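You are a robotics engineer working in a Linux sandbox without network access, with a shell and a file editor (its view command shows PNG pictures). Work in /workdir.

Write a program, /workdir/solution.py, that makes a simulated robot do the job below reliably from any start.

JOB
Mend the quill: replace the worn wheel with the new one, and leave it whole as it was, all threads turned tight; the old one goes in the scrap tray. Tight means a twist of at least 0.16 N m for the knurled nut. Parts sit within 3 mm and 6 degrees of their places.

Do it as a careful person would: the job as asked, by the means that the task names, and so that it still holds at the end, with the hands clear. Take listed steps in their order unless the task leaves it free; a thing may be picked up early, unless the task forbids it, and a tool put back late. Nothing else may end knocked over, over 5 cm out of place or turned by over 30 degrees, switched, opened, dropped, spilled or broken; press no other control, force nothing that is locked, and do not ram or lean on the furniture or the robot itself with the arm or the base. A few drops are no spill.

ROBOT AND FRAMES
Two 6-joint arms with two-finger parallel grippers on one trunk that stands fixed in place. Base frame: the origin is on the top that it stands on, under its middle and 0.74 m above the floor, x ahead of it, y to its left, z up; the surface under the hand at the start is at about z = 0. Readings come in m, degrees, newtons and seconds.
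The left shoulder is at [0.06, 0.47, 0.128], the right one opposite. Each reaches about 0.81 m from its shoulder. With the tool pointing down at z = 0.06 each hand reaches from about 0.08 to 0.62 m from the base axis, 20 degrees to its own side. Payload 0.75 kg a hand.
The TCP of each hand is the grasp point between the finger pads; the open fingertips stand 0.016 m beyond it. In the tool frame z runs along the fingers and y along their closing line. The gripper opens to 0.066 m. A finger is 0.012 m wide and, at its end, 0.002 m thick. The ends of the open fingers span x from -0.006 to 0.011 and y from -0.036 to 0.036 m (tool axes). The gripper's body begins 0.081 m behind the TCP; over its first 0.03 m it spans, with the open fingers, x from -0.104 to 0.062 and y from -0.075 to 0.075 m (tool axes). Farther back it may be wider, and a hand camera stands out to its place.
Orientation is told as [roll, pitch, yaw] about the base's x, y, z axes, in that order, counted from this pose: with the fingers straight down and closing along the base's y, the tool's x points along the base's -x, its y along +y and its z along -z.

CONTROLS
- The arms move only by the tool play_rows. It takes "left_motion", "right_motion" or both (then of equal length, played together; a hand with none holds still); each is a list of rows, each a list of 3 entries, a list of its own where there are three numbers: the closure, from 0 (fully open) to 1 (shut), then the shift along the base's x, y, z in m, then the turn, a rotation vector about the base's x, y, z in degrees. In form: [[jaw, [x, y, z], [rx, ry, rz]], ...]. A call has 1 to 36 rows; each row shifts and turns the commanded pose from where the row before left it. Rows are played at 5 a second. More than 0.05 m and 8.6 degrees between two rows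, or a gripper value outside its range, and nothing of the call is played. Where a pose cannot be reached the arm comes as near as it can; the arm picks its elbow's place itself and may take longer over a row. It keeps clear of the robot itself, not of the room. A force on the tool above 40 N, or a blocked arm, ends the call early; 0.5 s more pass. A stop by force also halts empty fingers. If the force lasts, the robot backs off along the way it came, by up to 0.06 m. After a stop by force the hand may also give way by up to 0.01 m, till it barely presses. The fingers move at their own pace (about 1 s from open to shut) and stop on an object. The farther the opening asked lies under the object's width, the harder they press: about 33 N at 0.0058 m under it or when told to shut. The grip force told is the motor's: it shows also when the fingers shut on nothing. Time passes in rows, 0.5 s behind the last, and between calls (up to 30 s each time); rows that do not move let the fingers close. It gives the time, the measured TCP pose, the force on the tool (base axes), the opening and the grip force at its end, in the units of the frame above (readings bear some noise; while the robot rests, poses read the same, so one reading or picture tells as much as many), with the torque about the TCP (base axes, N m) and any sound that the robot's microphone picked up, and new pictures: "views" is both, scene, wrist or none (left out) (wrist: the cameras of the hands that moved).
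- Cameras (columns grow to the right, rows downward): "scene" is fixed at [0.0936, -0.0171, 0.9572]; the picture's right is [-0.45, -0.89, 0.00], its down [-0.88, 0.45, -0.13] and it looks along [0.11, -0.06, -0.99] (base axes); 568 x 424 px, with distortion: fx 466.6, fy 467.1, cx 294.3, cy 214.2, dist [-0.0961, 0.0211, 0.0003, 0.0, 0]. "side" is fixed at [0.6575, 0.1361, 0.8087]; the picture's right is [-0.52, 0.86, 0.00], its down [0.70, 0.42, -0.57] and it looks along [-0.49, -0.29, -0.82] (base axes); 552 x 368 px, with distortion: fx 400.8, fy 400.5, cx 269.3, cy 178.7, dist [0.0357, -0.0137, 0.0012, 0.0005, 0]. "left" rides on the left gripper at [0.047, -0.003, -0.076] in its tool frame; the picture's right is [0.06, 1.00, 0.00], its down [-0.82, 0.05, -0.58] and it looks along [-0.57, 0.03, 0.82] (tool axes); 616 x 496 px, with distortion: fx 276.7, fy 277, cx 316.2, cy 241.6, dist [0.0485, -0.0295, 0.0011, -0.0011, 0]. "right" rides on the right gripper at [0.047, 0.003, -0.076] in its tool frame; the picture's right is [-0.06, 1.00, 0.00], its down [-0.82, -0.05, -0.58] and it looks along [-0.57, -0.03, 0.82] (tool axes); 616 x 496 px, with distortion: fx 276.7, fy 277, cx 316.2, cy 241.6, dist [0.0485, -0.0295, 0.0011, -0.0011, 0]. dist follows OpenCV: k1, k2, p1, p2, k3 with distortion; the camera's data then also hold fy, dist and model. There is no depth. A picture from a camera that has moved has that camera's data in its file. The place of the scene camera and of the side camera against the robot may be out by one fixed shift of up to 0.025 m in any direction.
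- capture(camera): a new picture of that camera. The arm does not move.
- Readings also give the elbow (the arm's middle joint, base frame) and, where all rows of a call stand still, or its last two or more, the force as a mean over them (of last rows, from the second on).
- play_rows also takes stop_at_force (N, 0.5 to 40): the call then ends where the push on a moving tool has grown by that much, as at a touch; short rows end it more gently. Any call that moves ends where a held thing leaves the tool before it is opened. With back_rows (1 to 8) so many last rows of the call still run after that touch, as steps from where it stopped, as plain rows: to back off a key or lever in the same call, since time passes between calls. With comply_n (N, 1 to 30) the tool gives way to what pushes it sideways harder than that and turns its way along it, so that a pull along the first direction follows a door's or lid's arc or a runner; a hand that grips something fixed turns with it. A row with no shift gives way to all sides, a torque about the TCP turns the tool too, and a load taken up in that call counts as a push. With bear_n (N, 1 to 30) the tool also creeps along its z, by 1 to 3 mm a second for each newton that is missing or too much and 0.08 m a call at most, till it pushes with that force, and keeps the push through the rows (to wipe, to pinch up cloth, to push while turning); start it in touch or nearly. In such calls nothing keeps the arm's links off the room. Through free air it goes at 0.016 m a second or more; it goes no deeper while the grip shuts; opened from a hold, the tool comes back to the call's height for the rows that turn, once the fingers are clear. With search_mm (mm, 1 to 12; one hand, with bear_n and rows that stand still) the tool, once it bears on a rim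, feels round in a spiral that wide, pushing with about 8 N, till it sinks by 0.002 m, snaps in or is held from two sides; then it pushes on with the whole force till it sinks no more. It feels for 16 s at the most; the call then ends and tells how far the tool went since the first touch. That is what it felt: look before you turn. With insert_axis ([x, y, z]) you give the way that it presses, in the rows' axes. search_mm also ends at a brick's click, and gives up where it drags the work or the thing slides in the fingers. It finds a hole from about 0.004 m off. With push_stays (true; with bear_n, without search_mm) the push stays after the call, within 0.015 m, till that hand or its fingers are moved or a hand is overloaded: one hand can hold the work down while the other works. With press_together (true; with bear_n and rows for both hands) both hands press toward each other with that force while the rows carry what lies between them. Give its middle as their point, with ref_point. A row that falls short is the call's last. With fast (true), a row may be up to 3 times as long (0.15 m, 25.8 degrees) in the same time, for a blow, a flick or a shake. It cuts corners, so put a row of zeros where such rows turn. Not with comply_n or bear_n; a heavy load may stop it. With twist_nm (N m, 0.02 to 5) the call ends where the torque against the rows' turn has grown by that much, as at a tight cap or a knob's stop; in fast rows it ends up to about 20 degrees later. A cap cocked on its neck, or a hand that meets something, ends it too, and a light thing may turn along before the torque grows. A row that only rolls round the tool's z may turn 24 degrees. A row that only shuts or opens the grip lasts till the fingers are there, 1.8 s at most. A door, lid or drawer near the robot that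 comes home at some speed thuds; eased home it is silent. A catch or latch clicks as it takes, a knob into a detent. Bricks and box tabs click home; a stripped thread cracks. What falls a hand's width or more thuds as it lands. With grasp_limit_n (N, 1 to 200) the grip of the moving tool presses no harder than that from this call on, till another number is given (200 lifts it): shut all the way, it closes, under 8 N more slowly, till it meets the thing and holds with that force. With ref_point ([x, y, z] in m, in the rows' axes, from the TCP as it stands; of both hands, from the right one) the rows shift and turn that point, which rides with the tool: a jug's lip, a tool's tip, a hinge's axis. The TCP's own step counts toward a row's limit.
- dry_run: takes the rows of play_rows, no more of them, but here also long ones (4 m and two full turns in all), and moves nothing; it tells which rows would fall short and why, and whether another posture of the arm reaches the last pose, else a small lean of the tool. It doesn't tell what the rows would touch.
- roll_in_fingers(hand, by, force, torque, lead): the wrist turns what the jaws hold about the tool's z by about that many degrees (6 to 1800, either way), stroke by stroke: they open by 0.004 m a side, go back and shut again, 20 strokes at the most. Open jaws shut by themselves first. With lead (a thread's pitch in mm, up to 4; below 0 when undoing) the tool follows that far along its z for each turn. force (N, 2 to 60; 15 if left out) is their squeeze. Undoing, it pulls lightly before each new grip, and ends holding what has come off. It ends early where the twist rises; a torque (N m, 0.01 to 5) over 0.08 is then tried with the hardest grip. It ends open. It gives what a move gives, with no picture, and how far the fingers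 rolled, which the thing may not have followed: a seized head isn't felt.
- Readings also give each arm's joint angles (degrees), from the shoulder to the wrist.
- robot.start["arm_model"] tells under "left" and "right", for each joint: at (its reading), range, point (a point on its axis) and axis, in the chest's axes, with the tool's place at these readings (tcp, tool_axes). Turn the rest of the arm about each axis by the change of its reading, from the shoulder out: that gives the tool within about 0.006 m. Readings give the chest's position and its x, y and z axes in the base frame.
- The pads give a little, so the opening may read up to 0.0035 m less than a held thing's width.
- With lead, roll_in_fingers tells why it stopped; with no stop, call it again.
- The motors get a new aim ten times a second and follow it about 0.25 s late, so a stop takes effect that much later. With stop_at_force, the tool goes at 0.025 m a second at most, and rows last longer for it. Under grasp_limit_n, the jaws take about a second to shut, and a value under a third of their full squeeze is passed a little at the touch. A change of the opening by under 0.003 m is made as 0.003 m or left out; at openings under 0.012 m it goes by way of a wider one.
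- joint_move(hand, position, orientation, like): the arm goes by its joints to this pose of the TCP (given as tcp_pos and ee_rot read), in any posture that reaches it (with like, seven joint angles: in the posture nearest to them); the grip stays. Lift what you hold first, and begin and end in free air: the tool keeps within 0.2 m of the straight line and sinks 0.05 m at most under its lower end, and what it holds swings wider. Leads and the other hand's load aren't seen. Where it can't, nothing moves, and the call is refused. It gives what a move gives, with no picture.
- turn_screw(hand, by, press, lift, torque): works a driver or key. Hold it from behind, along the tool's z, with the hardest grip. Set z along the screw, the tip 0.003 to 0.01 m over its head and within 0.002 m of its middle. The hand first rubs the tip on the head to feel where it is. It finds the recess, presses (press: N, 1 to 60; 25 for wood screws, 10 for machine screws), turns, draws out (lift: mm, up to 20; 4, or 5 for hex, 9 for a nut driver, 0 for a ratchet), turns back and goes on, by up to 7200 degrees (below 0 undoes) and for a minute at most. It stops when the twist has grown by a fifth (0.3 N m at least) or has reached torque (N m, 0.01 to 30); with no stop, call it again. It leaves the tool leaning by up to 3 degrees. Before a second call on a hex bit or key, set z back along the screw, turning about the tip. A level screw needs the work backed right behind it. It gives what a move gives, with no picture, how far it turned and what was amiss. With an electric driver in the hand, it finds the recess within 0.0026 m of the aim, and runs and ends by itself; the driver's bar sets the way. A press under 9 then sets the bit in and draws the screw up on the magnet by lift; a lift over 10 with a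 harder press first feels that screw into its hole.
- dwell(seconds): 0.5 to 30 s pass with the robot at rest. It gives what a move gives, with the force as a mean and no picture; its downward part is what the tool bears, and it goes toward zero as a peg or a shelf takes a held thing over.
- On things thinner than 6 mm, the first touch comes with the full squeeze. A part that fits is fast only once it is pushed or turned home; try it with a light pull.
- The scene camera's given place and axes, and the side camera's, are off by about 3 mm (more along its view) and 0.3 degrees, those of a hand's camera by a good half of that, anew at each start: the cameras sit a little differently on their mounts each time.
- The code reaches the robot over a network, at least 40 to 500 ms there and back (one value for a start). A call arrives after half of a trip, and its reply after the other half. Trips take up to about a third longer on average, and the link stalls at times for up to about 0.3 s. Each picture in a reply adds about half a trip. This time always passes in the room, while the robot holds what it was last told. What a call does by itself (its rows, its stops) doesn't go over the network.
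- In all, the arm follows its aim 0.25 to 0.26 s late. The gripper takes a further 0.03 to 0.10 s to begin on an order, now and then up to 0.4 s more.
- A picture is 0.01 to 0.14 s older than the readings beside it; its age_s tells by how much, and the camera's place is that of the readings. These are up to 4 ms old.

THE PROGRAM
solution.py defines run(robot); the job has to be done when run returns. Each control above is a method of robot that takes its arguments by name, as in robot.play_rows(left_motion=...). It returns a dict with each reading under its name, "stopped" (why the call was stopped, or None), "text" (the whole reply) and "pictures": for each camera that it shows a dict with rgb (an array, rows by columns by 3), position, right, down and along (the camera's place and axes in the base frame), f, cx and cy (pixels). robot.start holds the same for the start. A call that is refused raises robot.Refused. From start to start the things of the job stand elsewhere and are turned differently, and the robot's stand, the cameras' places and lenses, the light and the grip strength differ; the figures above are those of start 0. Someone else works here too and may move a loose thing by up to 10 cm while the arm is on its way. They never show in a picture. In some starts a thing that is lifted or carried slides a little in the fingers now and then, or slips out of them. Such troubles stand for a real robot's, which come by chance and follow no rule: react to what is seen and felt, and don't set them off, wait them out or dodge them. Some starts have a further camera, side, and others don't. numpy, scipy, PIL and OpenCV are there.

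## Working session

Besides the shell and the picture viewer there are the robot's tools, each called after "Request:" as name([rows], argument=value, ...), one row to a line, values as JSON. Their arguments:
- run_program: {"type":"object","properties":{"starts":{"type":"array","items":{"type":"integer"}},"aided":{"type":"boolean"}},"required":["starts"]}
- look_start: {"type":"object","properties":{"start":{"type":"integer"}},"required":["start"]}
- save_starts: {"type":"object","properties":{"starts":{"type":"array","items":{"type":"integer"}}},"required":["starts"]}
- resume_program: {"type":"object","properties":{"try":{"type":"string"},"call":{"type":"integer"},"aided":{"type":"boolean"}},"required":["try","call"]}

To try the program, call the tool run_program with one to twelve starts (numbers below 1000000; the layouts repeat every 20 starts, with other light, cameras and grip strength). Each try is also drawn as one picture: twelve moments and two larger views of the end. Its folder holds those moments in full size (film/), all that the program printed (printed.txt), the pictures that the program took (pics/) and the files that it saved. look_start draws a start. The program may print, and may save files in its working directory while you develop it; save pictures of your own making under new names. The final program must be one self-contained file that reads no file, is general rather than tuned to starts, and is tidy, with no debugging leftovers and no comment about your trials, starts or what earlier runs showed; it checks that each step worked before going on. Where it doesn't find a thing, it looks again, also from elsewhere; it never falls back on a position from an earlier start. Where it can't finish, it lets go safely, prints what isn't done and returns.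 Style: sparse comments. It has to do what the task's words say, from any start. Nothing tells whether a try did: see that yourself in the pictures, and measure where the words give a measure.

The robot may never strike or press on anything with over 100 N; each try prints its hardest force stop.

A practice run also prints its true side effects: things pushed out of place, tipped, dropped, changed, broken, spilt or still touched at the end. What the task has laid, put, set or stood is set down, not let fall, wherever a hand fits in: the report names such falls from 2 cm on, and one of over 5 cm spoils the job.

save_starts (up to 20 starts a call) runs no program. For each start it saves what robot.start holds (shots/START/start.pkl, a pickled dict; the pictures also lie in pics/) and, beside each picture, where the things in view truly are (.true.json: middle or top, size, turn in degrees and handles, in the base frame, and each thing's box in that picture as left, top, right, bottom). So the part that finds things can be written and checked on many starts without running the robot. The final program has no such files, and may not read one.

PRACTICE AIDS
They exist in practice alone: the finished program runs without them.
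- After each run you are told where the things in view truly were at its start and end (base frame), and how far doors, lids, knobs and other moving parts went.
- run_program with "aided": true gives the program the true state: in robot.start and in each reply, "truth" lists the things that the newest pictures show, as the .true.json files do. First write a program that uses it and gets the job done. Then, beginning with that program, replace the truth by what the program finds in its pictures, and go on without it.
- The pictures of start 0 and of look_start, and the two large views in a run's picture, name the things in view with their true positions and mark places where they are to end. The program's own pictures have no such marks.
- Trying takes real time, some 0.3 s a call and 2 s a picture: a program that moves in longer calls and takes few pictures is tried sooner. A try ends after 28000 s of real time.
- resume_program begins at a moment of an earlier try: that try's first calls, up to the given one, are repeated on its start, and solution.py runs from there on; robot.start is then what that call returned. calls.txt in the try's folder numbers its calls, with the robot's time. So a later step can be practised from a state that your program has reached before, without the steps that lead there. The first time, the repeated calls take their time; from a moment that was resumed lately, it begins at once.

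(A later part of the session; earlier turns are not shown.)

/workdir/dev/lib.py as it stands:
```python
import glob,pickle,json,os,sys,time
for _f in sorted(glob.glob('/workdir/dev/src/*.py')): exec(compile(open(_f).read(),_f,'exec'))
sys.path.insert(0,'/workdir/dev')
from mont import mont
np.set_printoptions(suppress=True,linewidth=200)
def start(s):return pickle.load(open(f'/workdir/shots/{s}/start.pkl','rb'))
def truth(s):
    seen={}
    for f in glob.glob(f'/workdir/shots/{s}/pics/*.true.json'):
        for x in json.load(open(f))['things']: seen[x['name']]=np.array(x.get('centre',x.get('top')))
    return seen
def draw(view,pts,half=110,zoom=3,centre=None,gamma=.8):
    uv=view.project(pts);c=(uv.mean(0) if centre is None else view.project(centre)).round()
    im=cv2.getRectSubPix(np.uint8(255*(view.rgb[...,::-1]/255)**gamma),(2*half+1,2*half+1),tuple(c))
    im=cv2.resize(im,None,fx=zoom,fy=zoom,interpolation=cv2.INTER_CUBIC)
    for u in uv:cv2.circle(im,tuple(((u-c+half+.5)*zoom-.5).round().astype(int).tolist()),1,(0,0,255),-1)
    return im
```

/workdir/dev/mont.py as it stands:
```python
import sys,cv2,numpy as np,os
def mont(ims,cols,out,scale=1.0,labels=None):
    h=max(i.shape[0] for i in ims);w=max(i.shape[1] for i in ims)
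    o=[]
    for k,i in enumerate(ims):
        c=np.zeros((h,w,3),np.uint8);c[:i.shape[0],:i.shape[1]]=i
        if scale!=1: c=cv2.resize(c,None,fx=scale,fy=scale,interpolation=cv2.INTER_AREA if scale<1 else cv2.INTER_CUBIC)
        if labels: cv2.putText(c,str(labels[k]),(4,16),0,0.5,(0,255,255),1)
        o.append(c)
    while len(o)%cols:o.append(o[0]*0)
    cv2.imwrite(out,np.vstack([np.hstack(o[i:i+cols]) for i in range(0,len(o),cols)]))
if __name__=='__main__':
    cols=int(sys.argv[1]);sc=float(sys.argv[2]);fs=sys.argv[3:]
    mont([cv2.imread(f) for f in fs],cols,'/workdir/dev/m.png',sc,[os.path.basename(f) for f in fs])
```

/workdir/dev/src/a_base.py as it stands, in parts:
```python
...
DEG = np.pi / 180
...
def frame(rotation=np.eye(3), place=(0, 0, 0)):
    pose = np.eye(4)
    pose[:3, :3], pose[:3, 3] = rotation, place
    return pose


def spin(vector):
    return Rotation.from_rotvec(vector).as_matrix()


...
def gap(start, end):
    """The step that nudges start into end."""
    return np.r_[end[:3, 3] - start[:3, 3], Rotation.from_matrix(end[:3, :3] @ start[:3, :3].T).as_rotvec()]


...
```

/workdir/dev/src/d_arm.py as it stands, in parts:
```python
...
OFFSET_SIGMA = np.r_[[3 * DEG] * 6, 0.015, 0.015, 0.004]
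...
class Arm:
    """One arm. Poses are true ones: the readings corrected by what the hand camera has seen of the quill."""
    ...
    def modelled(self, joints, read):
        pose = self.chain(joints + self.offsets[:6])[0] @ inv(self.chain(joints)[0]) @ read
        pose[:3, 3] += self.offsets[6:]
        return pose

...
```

Request:
run_program(starts=[4,6,7], aided=true)

```text
start 4: the program ran to its end; ended at 277 s after 218 calls; force stops 0; side effects: none; picture: runs/007_start4/film.png
truly, at the start (base frame, m): new wheel middle [0.368, 0.286, 0.016], turned 178.0 degrees; wheel flange middle [0.315, 0.05, 0.113], turned -90.0 degrees; knurled nut middle [0.315, 0.05, 0.126], turned -90.0 degrees; worn wheel middle [0.315, 0.05, 0.092], turned -90.0 degrees; scrap tray top [0.305, -0.183, 0.004], turned -126.0 degrees; scrap tray middle [0.305, -0.183, 0.013], turned -126.0 degrees; leaflet middle [0.563, -0.033, 0.133], turned -102.0 degrees
truly, at the end (base frame, m): new wheel middle [0.368, 0.286, 0.016], turned 178.0 degrees; wheel flange middle [0.265, 0.221, 0.005], turned -95.0 degrees; knurled nut middle [0.206, 0.17, 0.008], turned -134.0 degrees; worn wheel middle [0.174, 0.021, 0.016], turned -90.0 degrees; scrap tray top [0.305, -0.183, 0.004], turned -126.0 degrees; scrap tray middle [0.305, -0.183, 0.013], turned -126.0 degrees
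04]
  first t 45.7 pos [  0.8   0.4 139.2] F [-5.8  9.8 -0.1] T [-0.08  0.   -0.3 ] open 0.0312 32.5 stop None {}
  first t 46.5 pos [  1.    0.8 139.2] F [0.  2.5 6. ] T [ 0.07 -0.05 -0.37] open 0.0308 32.9 stop None {}
  first t 47.3 pos [  0.9   0.9 139.3] F [-1.6  3.6  6.4] T [-0.09 -0.06 -0.27] open 0.0308 33.1 stop None {}
  first t 48.0 pos [  0.4   1.1 139. ] F [-1.4  2.9  5.6] T [-0.09 -0.1  -0.14] open 0.0308 33.4 stop None {}
  first t 49.0 pos [  0.3   1.2 139.1] F [ 1.1 -0.5  9.6] T [ 0.26  0.17 -0.08] open 0.0308 32.4 stop None {}
lifted t 148.4 pos [  1.3  -0.7 178. ] F [-8.4 11.7 -6. ] T [-0.16 -0.17  0.07] open 0.0304 32.4 stop None {}
down t 164.6 pos [-110.2  119.8   20.2] F [ 0.3 -2.  14.2] T [ 0.4   0.15 -0.13] open 0.0304 33.5 stop None {}
flange on share 0.91 [-0.0001 -0.0036  0.1662] surprise [-0.23 -0.04  0.31 -0.03 -0.14  0.05]
flange around share 0.81 [ 0.0001 -0.0001  0.1265] surprise [-0.13 -0.08 -0.21  0.01 -0.01  0.01]
flange grip t 190.3 pos [  0.8  -0.5 126.9] F [-5.2  8.6 -0.6] T [-0.17 -0.17  0.01] open 0.039 32.8 stop None {}
flange up t 191.7 pos [ -0.3  -1.  138.6] F [-1.3  2.1 -7.1] T [-0.23 -0.08  0.01] open 0.039 32.9 stop None {}
down t 205.9 pos [-50.9 170.4  18.6] F [ 0.4  0.8 18.4] T [ 0.27  0.36 -0.02] open 0.039 32.8 stop None {}
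worn on share 0.86 [-0.0008 -0.0037  0.168 ] surprise [-0.65 -0.02  0.15 -0.04 -0.23  0.02]
worn on share 0.78 [-0.0007 -0.0006  0.1345] surprise [-0.67 -0.42 -0.15  0.12 -0.31  0.02]
worn around share 0.67 [0.0026 0.0005 0.1059] surprise [ 2.42  0.81 -1.18 -0.32  1.31  0.08]
worn grip t 234.8 pos [  0.6  -0.3 106.9] F [-3.6  3.   0.5] T [0.04 0.   0.  ] open 0.0554 32.8 stop None {}
worn up t 236.0 pos [  0.7  -0.4 115.7] F [-0.4  2.6 -7.9] T [-0.25 -0.09  0.  ] open 0.0554 32.5 stop None {}
worn up t 237.4 pos [  0.3  -0.4 132.1] F [ 0.5  0.5 -9.1] T [-0.18 -0.16  0.06] open 0.0554 33.0 stop None {}
worn up t 238.8 pos [ -1.   -2.5 154.8] F [ 0.8 -2.1 -7.7] T [-0.12 -0.16  0.  ] open 0.0554 32.4 stop None {}
worn up t 240.4 pos [  0.8  -2.1 179.3] F [ 0.1 -0.1 -8.7] T [-0.21 -0.12  0.02] open 0.0554 32.3 stop None {}
down t 248.8 pos [-140.   -29.3   32.2] F [ 1.8 -2.8 12.6] T [ 0.13  0.12 -0.04] open 0.0554 33.1 stop None {}
bare share 0.86 [ 0.0029 -0.0056  0.2057] surprise [ 0.67 -1.45 -0.06  0.41  0.24 -0.02]
bare share 0.82 [0.0005 0.0012 0.1665] surprise [-0.31  0.86 -0.2  -0.34 -0.17 -0.01]
bare share 0.82 [0.0004 0.0007 0.1498] surprise [-0.36  0.26 -0.01 -0.08 -0.13 -0.06]

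start 6: the program ran to its end; ended at 314 s after 212 calls; force stops 0; side effects: none; picture: runs/007_start6/film.png
truly, at the start (base frame, m): new wheel middle [0.35, 0.365, 0.016], turned -67.0 degrees; wheel flange middle [0.315, 0.1, 0.113], turned -90.0 degrees; knurled nut middle [0.315, 0.1, 0.126], turned -90.0 degrees; worn wheel middle [0.315, 0.1, 0.092], turned -90.0 degrees; scrap tray top [0.385, -0.113, 0.004], turned -80.0 degrees; leaflet middle [0.631, 0.055, 0.133], turned -91.0 degrees
truly, at the end (base frame, m): new wheel middle [0.35, 0.365, 0.016], turned -67.0 degrees; wheel flange middle [0.262, 0.271, 0.005], turned -92.0 degrees; knurled nut middle [0.204, 0.221, 0.008], turned -131.0 degrees; worn wheel middle [0.175, 0.071, 0.016], turned -91.0 degrees; scrap tray top [0.385, -0.113, 0.004], turned -80.0 degrees; scrap tray middle [0.385, -0.113, 0.013], turned -80.0 degrees
first t 53.6 pos [  0.7   0.5 139.2] F [ 1.7 -1.7  0.2] T [ 0.09  0.18 -0.28] open 0.0313 32.8 stop None {}
  first t 54.6 pos [  0.8   0.5 139.1] F [ 1.4 -2.2  3.8] T [-0.03 -0.1  -0.38] open 0.0309 32.9 stop None {}
  first t 55.6 pos [  0.8   0.7 139.1] F [ 3.  -6.   5.1] T [ 0.17  0.05 -0.27] open 0.0309 32.6 stop None {}
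  first t 56.6 pos [  0.6   0.8 139.2] F [-1.5  1.5  0.6] T [ 0.02  0.04 -0.13] open 0.0309 33.1 stop None {}
  first t 57.6 pos [  0.6   0.8 139.2] F [ 0.5 -1.4  1. ] T [ 0.11 -0.02 -0.09] open 0.0309 33.4 stop None {}
lifted t 171.5 pos [  1.5  -1.3 172.9] F [-0.2  0.4 -6.8] T [-0.21 -0.16  0.02] open 0.0309 32.5 stop None {}
down t 183.2 pos [-109.8  121.5   21.4] F [-3.5  1.6 19.3] T [0.34 0.16 0.  ] open 0.0309 32.9 stop None {}
flange on share 0.86 [ 0.0016 -0.0012  0.1656] surprise [-0.11 -0.2   0.18  0.06 -0.06 -0.02]
flange around share 0.81 [-0.      0.0003  0.1258] surprise [-0.13 -0.12  0.2  -0.06 -0.13 -0.07]
flange grip t 207.4 pos [  0.5   0.3 125.9] F [-5.3  6.6  2.6] T [0.14 0.01 0.  ] open 0.0389 33.3 stop None {}
flange up t 209.0 pos [ -0.9   0.5 136.8] F [ 0.3 -0.8 -7.5] T [-0.19 -0.12 -0.07] open 0.0389 33.0 stop None {}
down t 222.4 pos [-50.4 171.7  18.7] F [-2.3  1.9 25.1] T [0.81 0.51 0.07] open 0.0389 33.0 stop None {}
worn on share 0.79 [ 0.0016 -0.0006  0.1636] surprise [-0.76  0.89  0.27 -0.33 -0.29 -0.02]
worn on share 0.80 [-0.0007 -0.0002  0.1362] surprise [-0.91 -0.05  0.18 -0.07 -0.46 -0.01]
worn around share 0.73 [ 0.0004 -0.0003  0.1052] surprise [ 0.6  -0.14 -0.57  0.17  0.4  -0.06]
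worn grip t 257.0 pos [  0.   -0.5 106. ] F [-1.6  2.6 -0.4] T [-0.09 -0.13  0.02] open 0.0553 33.1 stop None {}
worn up t 258.4 pos [  0.   -0.2 115.2] F [ 0.8  0.5 -8.6] T [-0.24 -0.12 -0.01] open 0.0553 32.7 stop None {}
worn up t 260.0 pos [ -0.3  -0.2 136.2] F [-0.3  1.1 -8.5] T [-0.14 -0.16 -0.03] open 0.0553 33.3 stop None {}
worn up t 261.4 pos [  0.4  -0.2 152.5] F [-0.9 -2.  -8.3] T [-0.15 -0.22  0.03] open 0.0553 32.6 stop None {}
worn up t 263.2 pos [  1.5  -1.5 178.1] F [ 0.  -0.8 -7.4] T [-0.17 -0.2  -0.05] open 0.0553 32.7 stop None {}
down t 280.2 pos [-139.4  -29.1   29.9] F [ 0.4  0.7 11.8] T [ 0.14  0.22 -0.01] open 0.0553 32.6 stop None {}
bare share 0.86 [ 0.0014 -0.0007  0.2047] surprise [-0.26  1.14 -0.07 -0.31 -0.05  0.02]
bare share 0.83 [0.001  0.0001 0.1706] surprise [-0.85 -0.58  0.13  0.15 -0.32 -0.05]
bare share 0.80 [-0.0004  0.0007  0.1526] surprise [-0.32  0.68  0.22 -0.26 -0.16 -0.  ]

start 7: the program ran to its end; ended at 313 s after 201 calls; force stops 0; side effects: none; picture: runs/007_start7/film.png
truly, at the start (base frame, m): new wheel middle [0.316, 0.301, 0.016], turned -105.0 degrees; wheel flange middle [0.315, 0.05, 0.113], turned -90.0 degrees; knurled nut middle [0.315, 0.05, 0.126], turned -90.0 degrees; worn wheel middle [0.315, 0.05, 0.092], turned -90.0 degrees; scrap tray top [0.306, -0.21, 0.004], turned -71.0 degrees; scrap tray middle [0.306, -0.21, 0.013], turned -71.0 degrees; leaflet middle [0.614, -0.044, 0.133], turned -80.0 degrees
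truly, at the end (base frame, m): new wheel middle [0.316, 0.301, 0.016], turned -105.0 degrees; wheel flange middle [0.264, 0.22, 0.005], turned -90.0 degrees; knurled nut middle [0.204, 0.169, 0.008], turned -125.0 degrees; worn wheel middle [0.172, 0.021, 0.016], turned -91.0 degrees; scrap tray top [0.306, -0.21, 0.004], turned -71.0 degrees; scrap tray middle [0.306, -0.21, 0.013], turned -71.0 degrees
.05]
  first t 51.8 pos [  0.2   0.4 138.1] F [-5.1  9.9 -0.4] T [-0.07 -0.12 -0.35] open 0.031 32.9 stop None {}
  first t 52.7 pos [  0.3   0.5 138. ] F [ 2.7 -4.4  8. ] T [ 0.46  0.21 -0.26] open 0.031 32.4 stop None {}
  first t 53.8 pos [  0.2   0.4 138. ] F [ 0.8 -2.1  6.7] T [ 0.37  0.17 -0.18] open 0.031 33.8 stop None {}
  first t 54.8 pos [  0.2   0.5 138.1] F [ 3.5 -4.5 10.7] T [ 0.47  0.27 -0.07] open 0.031 33.3 stop None {}
  first t 55.8 pos [  0.1   0.6 138.1] F [ 1.6 -2.8  6.9] T [ 0.38  0.19 -0.05] open 0.031 32.8 stop None {}
lifted t 162.1 pos [  2.3  -2.6 179.2] F [-6.4  9.8 -5.8] T [-0.17 -0.24  0.01] open 0.031 32.7 stop None {}
down t 181.2 pos [-111.4  120.2   21.9] F [-0.7  0.3 18.2] T [0.36 0.17 0.02] open 0.031 33.3 stop None {}
flange on share 0.90 [ 0.0013 -0.0009  0.1658] surprise [-0.21  0.3   0.37 -0.05 -0.13  0.1 ]
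flange around share 0.80 [-0.0004  0.0002  0.126 ] surprise [-0.22 -0.02 -0.22 -0.02 -0.02 -0.05]
flange grip t 205.9 pos [  0.3   0.4 126.2] F [ 5.8 -8.  16.4] T [0.42 0.29 0.  ] open 0.0389 32.3 stop None {}
flange up t 207.4 pos [  0.1  -0.3 139.8] F [-3.5  5.6 -6.2] T [-0.19 -0.19 -0.06] open 0.0389 33.1 stop None {}
down t 219.4 pos [-50.4 170.6  18.5] F [-0.3  0.  11.4] T [ 0.12  0.12 -0.08] open 0.0389 33.1 stop None {}
worn on share 0.87 [-0.0012 -0.002   0.1628] surprise [-0.44  0.19 -0.07 -0.15 -0.14 -0.06]
worn on share 0.81 [-0.    -0.     0.135] surprise [-0.09 -0.1   0.28  0.01 -0.06  0.09]
worn around share 0.71 [ 0.0015 -0.0005  0.1072] surprise [ 1.06  0.58 -0.05 -0.24  0.37  0.05]
worn grip t 254.6 pos [  1.4  -0.3 107.1] F [ 4.1 -5.5  4. ] T [ 0.33  0.13 -0.03] open 0.0552 32.9 stop None {}
worn up t 256.0 pos [  1.4  -0.3 117.4] F [-1.   6.3 -8.9] T [-0.24 -0.07  0.  ] open 0.0552 33.1 stop None {}
worn up t 257.7 pos [  1.5  -0.7 133.3] F [ 3.3 -1.3 -6.9] T [0.19 0.15 0.  ] open 0.0552 33.0 stop None {}
worn up t 259.3 pos [  1.   -4.5 154. ] F [ 1.5  1.7 -9.3] T [-0.17 -0.09 -0.02] open 0.0552 32.8 stop None {}
worn up t 261.1 pos [ -0.6  -3.8 182.9] F [ 0.1 -1.3 -8.2] T [-0.17 -0.24  0.07] open 0.0552 32.4 stop None {}
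down t 278.1 pos [-141.7  -28.6   32.3] F [ 0.5 -3.1 15.6] T [ 0.65 -0.03  0.  ] open 0.0552 33.4 stop None {}
bare share 0.88 [ 0.0007 -0.0014  0.2084] surprise [-0.46  0.67 -0.18 -0.28 -0.1  -0.08]
bare share 0.82 [ 0.0004 -0.0008  0.1714] surprise [-0.24  0.93  0.1  -0.33 -0.09  0.04]
bare share 0.83 [-0.0002 -0.0006  0.1474] surprise [-0.2  -0.04  0.12  0.04 -0.11  0.03]
```

```bash
cd /workdir/dev
cat > t9.py <<'EOF'
from lib import *
from scipy.optimize import least_squares
for s in(4,6,7):
    S,mount,am,off=pickle.load(open(f'../runs/007_start{s}/cal.pkl','rb'))
    class Rb:start=start(s)
    A=Arm(Rb,'left')
    def res(x):
        A.offsets=x[:9];o=[]
        for q,read,seen,cov in S:
            P=A.modelled(q,read);P=P@frame(spin([x[12],x[13],0]),x[9:12]*[1,1,0])
            o+=list(np.linalg.cholesky(inv(cov+np.diag(np.r_[[.0004]*3,[.05*DEG]*3]**2))).T@gap(P,seen))
        return np.r_[o,x[:9]/OFFSET_SIGMA,x[9:12]/.005,x[12:]/.01]
    r=least_squares(res,np.r_[off,np.zeros(5)],x_scale=1e-3);print(s,(r.x[:9]/np.r_[[DEG]*6,[.001]*3]).round(2),'mount',(r.x[9:12]*1e3).round(2),(r.x[12:]/DEG).round(2),r.cost,(mount[:3,3]*1e3).round(1))
S=pickle.load(open('../runs/007_start6/shots.pkl','rb'))
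print([s['tag'] for s in S])
tags=['nut held','nut near','nut mid','flange on','flange held','flange near','flange mid','worn on','worn held','worn near','worn mid','bare','bare side','new mid','new near']
mont([[s for s in S if s['tag']==t][-1]['pic']['rgb'][0:330,150:480,::-1] for t in tags],5,'m.png',1.15,tags)
EOF
python3 t9.py
```

```text
4 [ 0.97  0.38  0.07 -3.57  2.18  1.39 13.18 -6.86  3.77] mount [ 1.07  0.16 -0.  ] [ 0.  -0.1] 30.53769108713307 [ 47.4  -3.2 -77. ]
6 [-0.25  0.34 -0.67  1.23  2.09 -3.42 23.36 10.71  3.6 ] mount [ 0.85  0.25 -0.  ] [ 0.   -0.23] 30.494178127080534 [ 45.3  -0.4 -75.1]
7 [ -0.12   0.34  -0.55   0.63  -1.58  -0.16 -16.13  -8.84   3.03] mount [1.17 0.04 0.  ] [ 0.03 -0.48] 28.964383573696235 [ 48.2  -3.3 -77.1]
['sight', 'sight', 'sight', 'sight', 'yaw', 'yaw', 'yaw', 'yaw', 'sight', 'nut held', 'nut held low', 'nut around', 'nut near', 'nut mid', 'nut far', 'flange on', 'flange around', 'flange held', 'flange held low', 'flange around', 'flange near', 'flange mid', 'flange far', 'worn on', 'worn on', 'worn around', 'worn held', 'worn held low', 'worn around', 'worn near', 'worn mid', 'worn far', 'bare', 'bare', 'bare', 'bare side', 'new far', 'new mid', 'new near', 'scene']
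```

View /workdir/dev/m.png

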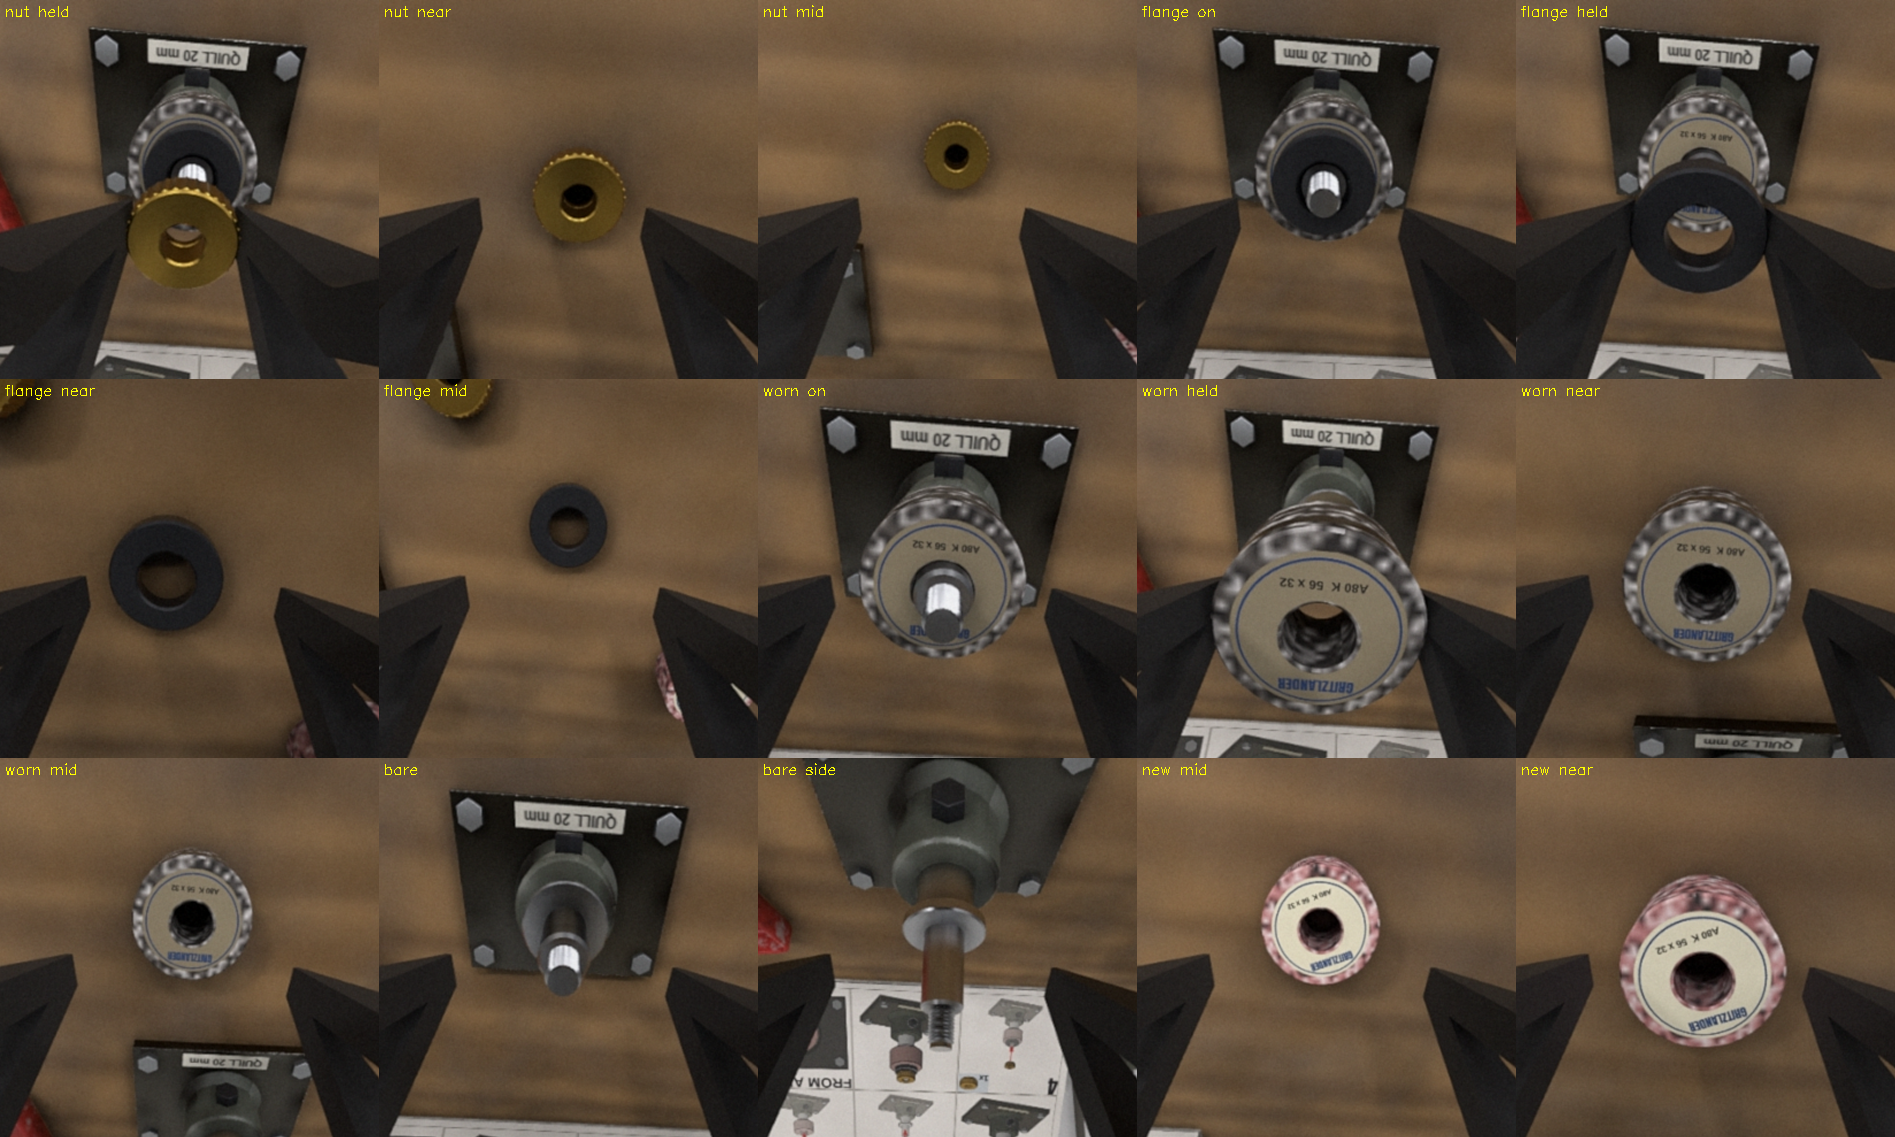

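```bash
cd /workdir && cat dev/build.sh && wc -l dev/src/*.py && cat dev/src/a_base.py dev/src/b_view.py
```

```text
#!/bin/bash
cd /workdir/dev; cat src/*.py $1 > ../solution.py
   53 dev/src/a_base.py
  162 dev/src/b_view.py
   52 dev/src/c_quill.py
  186 dev/src/d_arm.py
  453 total
"""Replace the worn wheel of the grinding quill.

Each arm's joints are calibrated against the quill's base plate with the hand camera. The arm nearer
to the quill strips and rebuilds it; the other one relays the wheels that are out of its reach.
"""
import itertools

import cv2
import numpy as np
from numpy.linalg import inv, norm
from scipy.ndimage import map_coordinates
from scipy.spatial.transform import Rotation

UP = np.array([0.0, 0.0, 1.0])
DOWNWARD = np.diag([-1.0, 1.0, -1.0])
DEG = np.pi / 180


class Trouble(Exception):
    """A step could not be done."""


def frame(rotation=np.eye(3), place=(0, 0, 0)):
    pose = np.eye(4)
    pose[:3, :3], pose[:3, 3] = rotation, place
    return pose


def spin(vector):
    return Rotation.from_rotvec(vector).as_matrix()


def apply(pose, points):
    return np.asarray(points) @ pose[:3, :3].T + pose[:3, 3]


def nudged(pose, step):
    """The pose shifted by step[:3] and turned about its own origin by step[3:]."""
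    return frame(spin(step[3:]) @ pose[:3, :3], pose[:3, 3] + step[:3])


def gap(start, end):
    """The step that nudges start into end."""
    return np.r_[end[:3, 3] - start[:3, 3], Rotation.from_matrix(end[:3, :3] @ start[:3, :3].T).as_rotvec()]


def hand_pose(xy, z, yaw):
    return frame(spin(UP * yaw) @ DOWNWARD, [xy[0], xy[1], z])


def heading(angle):
    return np.array([np.cos(angle), np.sin(angle)])


# ---------------------------------------------------------------- pictures

class View:
    """A picture with its lens and its camera's pose."""

    def __init__(self, picture):
        self.rgb = np.asarray(picture["rgb"], np.float32)
        self.focal = np.array([picture["f"], picture.get("fy", picture["f"])])
        self.centre = np.array([picture["cx"], picture["cy"]])
        self.dist = np.array(picture.get("dist", np.zeros(5)), float)
        axes = np.array([picture["right"], picture["down"], picture["along"]], float).T
        self.pose = frame(Rotation.from_matrix(axes).as_matrix(), picture["position"])
        self.channels = {}

    def project(self, points):
        local = apply(inv(self.pose), points)
        flat = np.clip(local[..., :2] / np.maximum(local[..., 2:], 1e-3), -1.3, 1.3)
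        x, y = flat[..., 0], flat[..., 1]
        k1, k2, p1, p2, k3 = self.dist
        r = x * x + y * y
        gain = 1 + r * (k1 + r * (k2 + r * k3))
        bent = [x * gain + 2 * p1 * x * y + p2 * (r + 2 * x * x), y * gain + p1 * (r + 2 * y * y) + 2 * p2 * x * y]
        return np.stack(bent, -1) * self.focal + self.centre

    def inside(self, pixels, margin=2):
        return ((pixels >= margin) & (pixels <= np.array(self.rgb.shape[1::-1]) - 1 - margin)).all(-1)

    def channel(self, name):
        if name not in self.channels:
            self.channels[name] = np.ascontiguousarray(CHANNELS[name](*np.moveaxis(self.rgb, 2, 0)), np.float32)
        return self.channels[name]

    def plan(self, image, grid, z):
        """The image as it would lie on the level z, and which cells it covers."""
        pixels = self.project(np.dstack([grid, np.full(grid.shape[:2], z)])).astype(np.float32)
        return cv2.remap(image, pixels, None, cv2.INTER_LINEAR, borderMode=cv2.BORDER_REPLICATE), self.inside(pixels, 0)


CHANNELS = {
    "light": lambda r, g, b: (r + g + b) / 3,
    "dark": lambda r, g, b: -np.minimum(r, 110),
    "yellow": lambda r, g, b: (r + g) / 2 - b,
    "cool": lambda r, g, b: b - r,
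    "warmth": lambda r, g, b: (r - b) / (r + g + b + 30),
}


def grid_about(centre, half, step):
    half = np.broadcast_to(half, 2)
    xs, ys = (np.arange(-round(h / step), round(h / step) + 1) * step + c for c, h in zip(centre, half))
    return np.stack(np.meshgrid(xs, ys, indexing="ij"), -1)


class Edges:
    """Points on a model's edges; the named channel falls from the left of the tangent to its right."""

    def __init__(self, points, tangents, channel, weight=1.0):
        self.points, self.tangents = np.array(points), np.array(tangents)
        self.channel = np.broadcast_to(channel, len(self.points))
        self.weight = np.broadcast_to(weight, len(self.points))

    def __add__(self, other):
        return Edges(*(np.concatenate([getattr(self, key), getattr(other, key)])
                       for key in ("points", "tangents", "channel", "weight")))

    def __getitem__(self, keep):
        return Edges(self.points[keep], self.tangents[keep], self.channel[keep], self.weight[keep])


def polyline(corners, count, channel, weight=1.0):
    corners = np.array(corners, float)
    sides = np.diff(corners, axis=0)
    shares = (np.arange(count) + 1.0) / (count + 1)
    points = corners[:-1, None] + sides[:, None] * shares[:, None]
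    return Edges(points.reshape(-1, 3), np.repeat(sides / norm(sides, axis=1)[:, None], count, 0), channel, weight)


def rectangle(x0, x1, half, z, count, channel, weight=1.0):
    return polyline([(x0, -half, z), (x1, -half, z), (x1, half, z), (x0, half, z), (x0, -half, z)], count, channel, weight)


def circle(radius, z, channel, weight=1.0, count=36, hole=False):
    angles = np.arange(count) * 2 * np.pi / count
    cos, sin = np.cos(angles), np.sin(angles)
    return Edges(np.c_[radius * cos, radius * sin, np.full(count, z)],
                 np.c_[-sin, cos, np.zeros(count)] * (-1 if hole else 1), channel, weight)


def edge_normals(view, edges, pose):
    pixels = view.project(apply(pose, edges.points))
    along = view.project(apply(pose, edges.points + edges.tangents * 1e-4)) - pixels
    along /= norm(along, axis=1)[:, None] + 1e-12
    return pixels, along[:, ::-1] * [-1, 1]


def nearest_edges(view, edges, pixels, normals, reach):
    """How far along its normal each point finds its steepest edge, and how steep that is."""
    steps = np.arange(-reach - 1.5, reach + 1.51, 0.25)
    across = normals[:, None, None, ::-1] * [1, -1] * np.array([-0.8, 0, 0.8])[:, None]
    spots = pixels[:, None, None] + normals[:, None, None] * steps[:, None, None] + across
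    values = np.zeros(spots.shape[:2])
    for name in set(edges.channel):
        some = edges.channel == name
        values[some] = map_coordinates(view.channel(name), [spots[some, ..., 1], spots[some, ..., 0]],
                                       order=1, mode="nearest").mean(2)
    fall, steps = values[:, :-8] - values[:, 8:], steps[4:-4]
    best = fall[:, 2:-2].argmax(1) + 2
    before, peak, after = (fall[np.arange(len(fall)), best + k] for k in (-2, 0, 2))
    offsets = steps[best] + np.clip(0.25 * (before - after) / np.minimum(before - 2 * peak + after, -1e-6), -0.5, 0.5)
    return offsets, np.where((peak >= before) & (peak >= after), peak, 0)


def fit_edges(view, edges, pose, sigma, reaches, pivot=None):
    """Move a model onto its edges in the view, within the uncertainty sigma of a step about the pivot.

    Gives the new pose, the share of the edges that was found, and the step's information matrix.
    """
    pivot = frame(place=pose[:3, 3] if pivot is None else pivot)
    prior = np.diag(1 / np.maximum(sigma, 1e-7) ** 2)
    step, share, information = np.zeros(6), 0.0, np.zeros((6, 6))

    def moved(by):
        return nudged(pivot, by) @ inv(pivot) @ pose

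    for reach in reaches:
        pixels, normals = edge_normals(view, edges, moved(step))
        offsets, steepness = nearest_edges(view, edges, pixels, normals, reach)
        shown = view.inside(pixels)
        trust = shown * edges.weight * np.clip((steepness - 4) / 10, 0, 1)
        slopes = np.stack([((view.project(apply(moved(step + e), edges.points)) - pixels) * normals).sum(1) / 1e-5
                           for e in np.eye(6) * 1e-5], 1)
        change = np.zeros(6)
        for scale in np.geomspace(reach, max(0.4, reach / 5), 6):
            weights = trust / (1 + ((offsets - slopes @ change) / scale) ** 2) ** 2 / 0.4 ** 2
            information = slopes.T @ (slopes * weights[:, None])
            change = np.linalg.solve(information + prior, slopes.T @ (weights * offsets) - prior @ step)
        step = step + change
        found = (trust > 0.3 * edges.weight) & (np.abs(offsets - slopes @ change) < 0.9)
        share = (found * edges.weight).sum() / max((shown * edges.weight).sum(), 0.4 * edges.weight.sum(), 1e-9)
    return moved(step), share, information


def behind(eye, points, pose, solids):
    """Which points are hidden from the eye by upright cylinders (radius, foot, top) at this pose."""
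    eye, points = apply(inv(pose), eye), apply(inv(pose), points)
    hidden = np.zeros(len(points), bool)
    for radius, foot, top in solids:
        for z in np.linspace(foot, top, 7):
            share = (z - eye[2]) / (points[:, 2] - eye[2])
            hidden |= (norm(eye[:2] + (points[:, :2] - eye[:2]) * share[:, None], axis=1) < radius) & (points[:, 2] < z - 0.001)
    return hidden


def peaks(score, count, spacing):
    score, found = score.copy(), []
    for _ in range(count):
        i, j = np.unravel_index(score.argmax(), score.shape)
        found.append((i, j))
        score[max(0, i - spacing):i + spacing + 1, max(0, j - spacing):j + spacing + 1] = -np.inf
    return found
```

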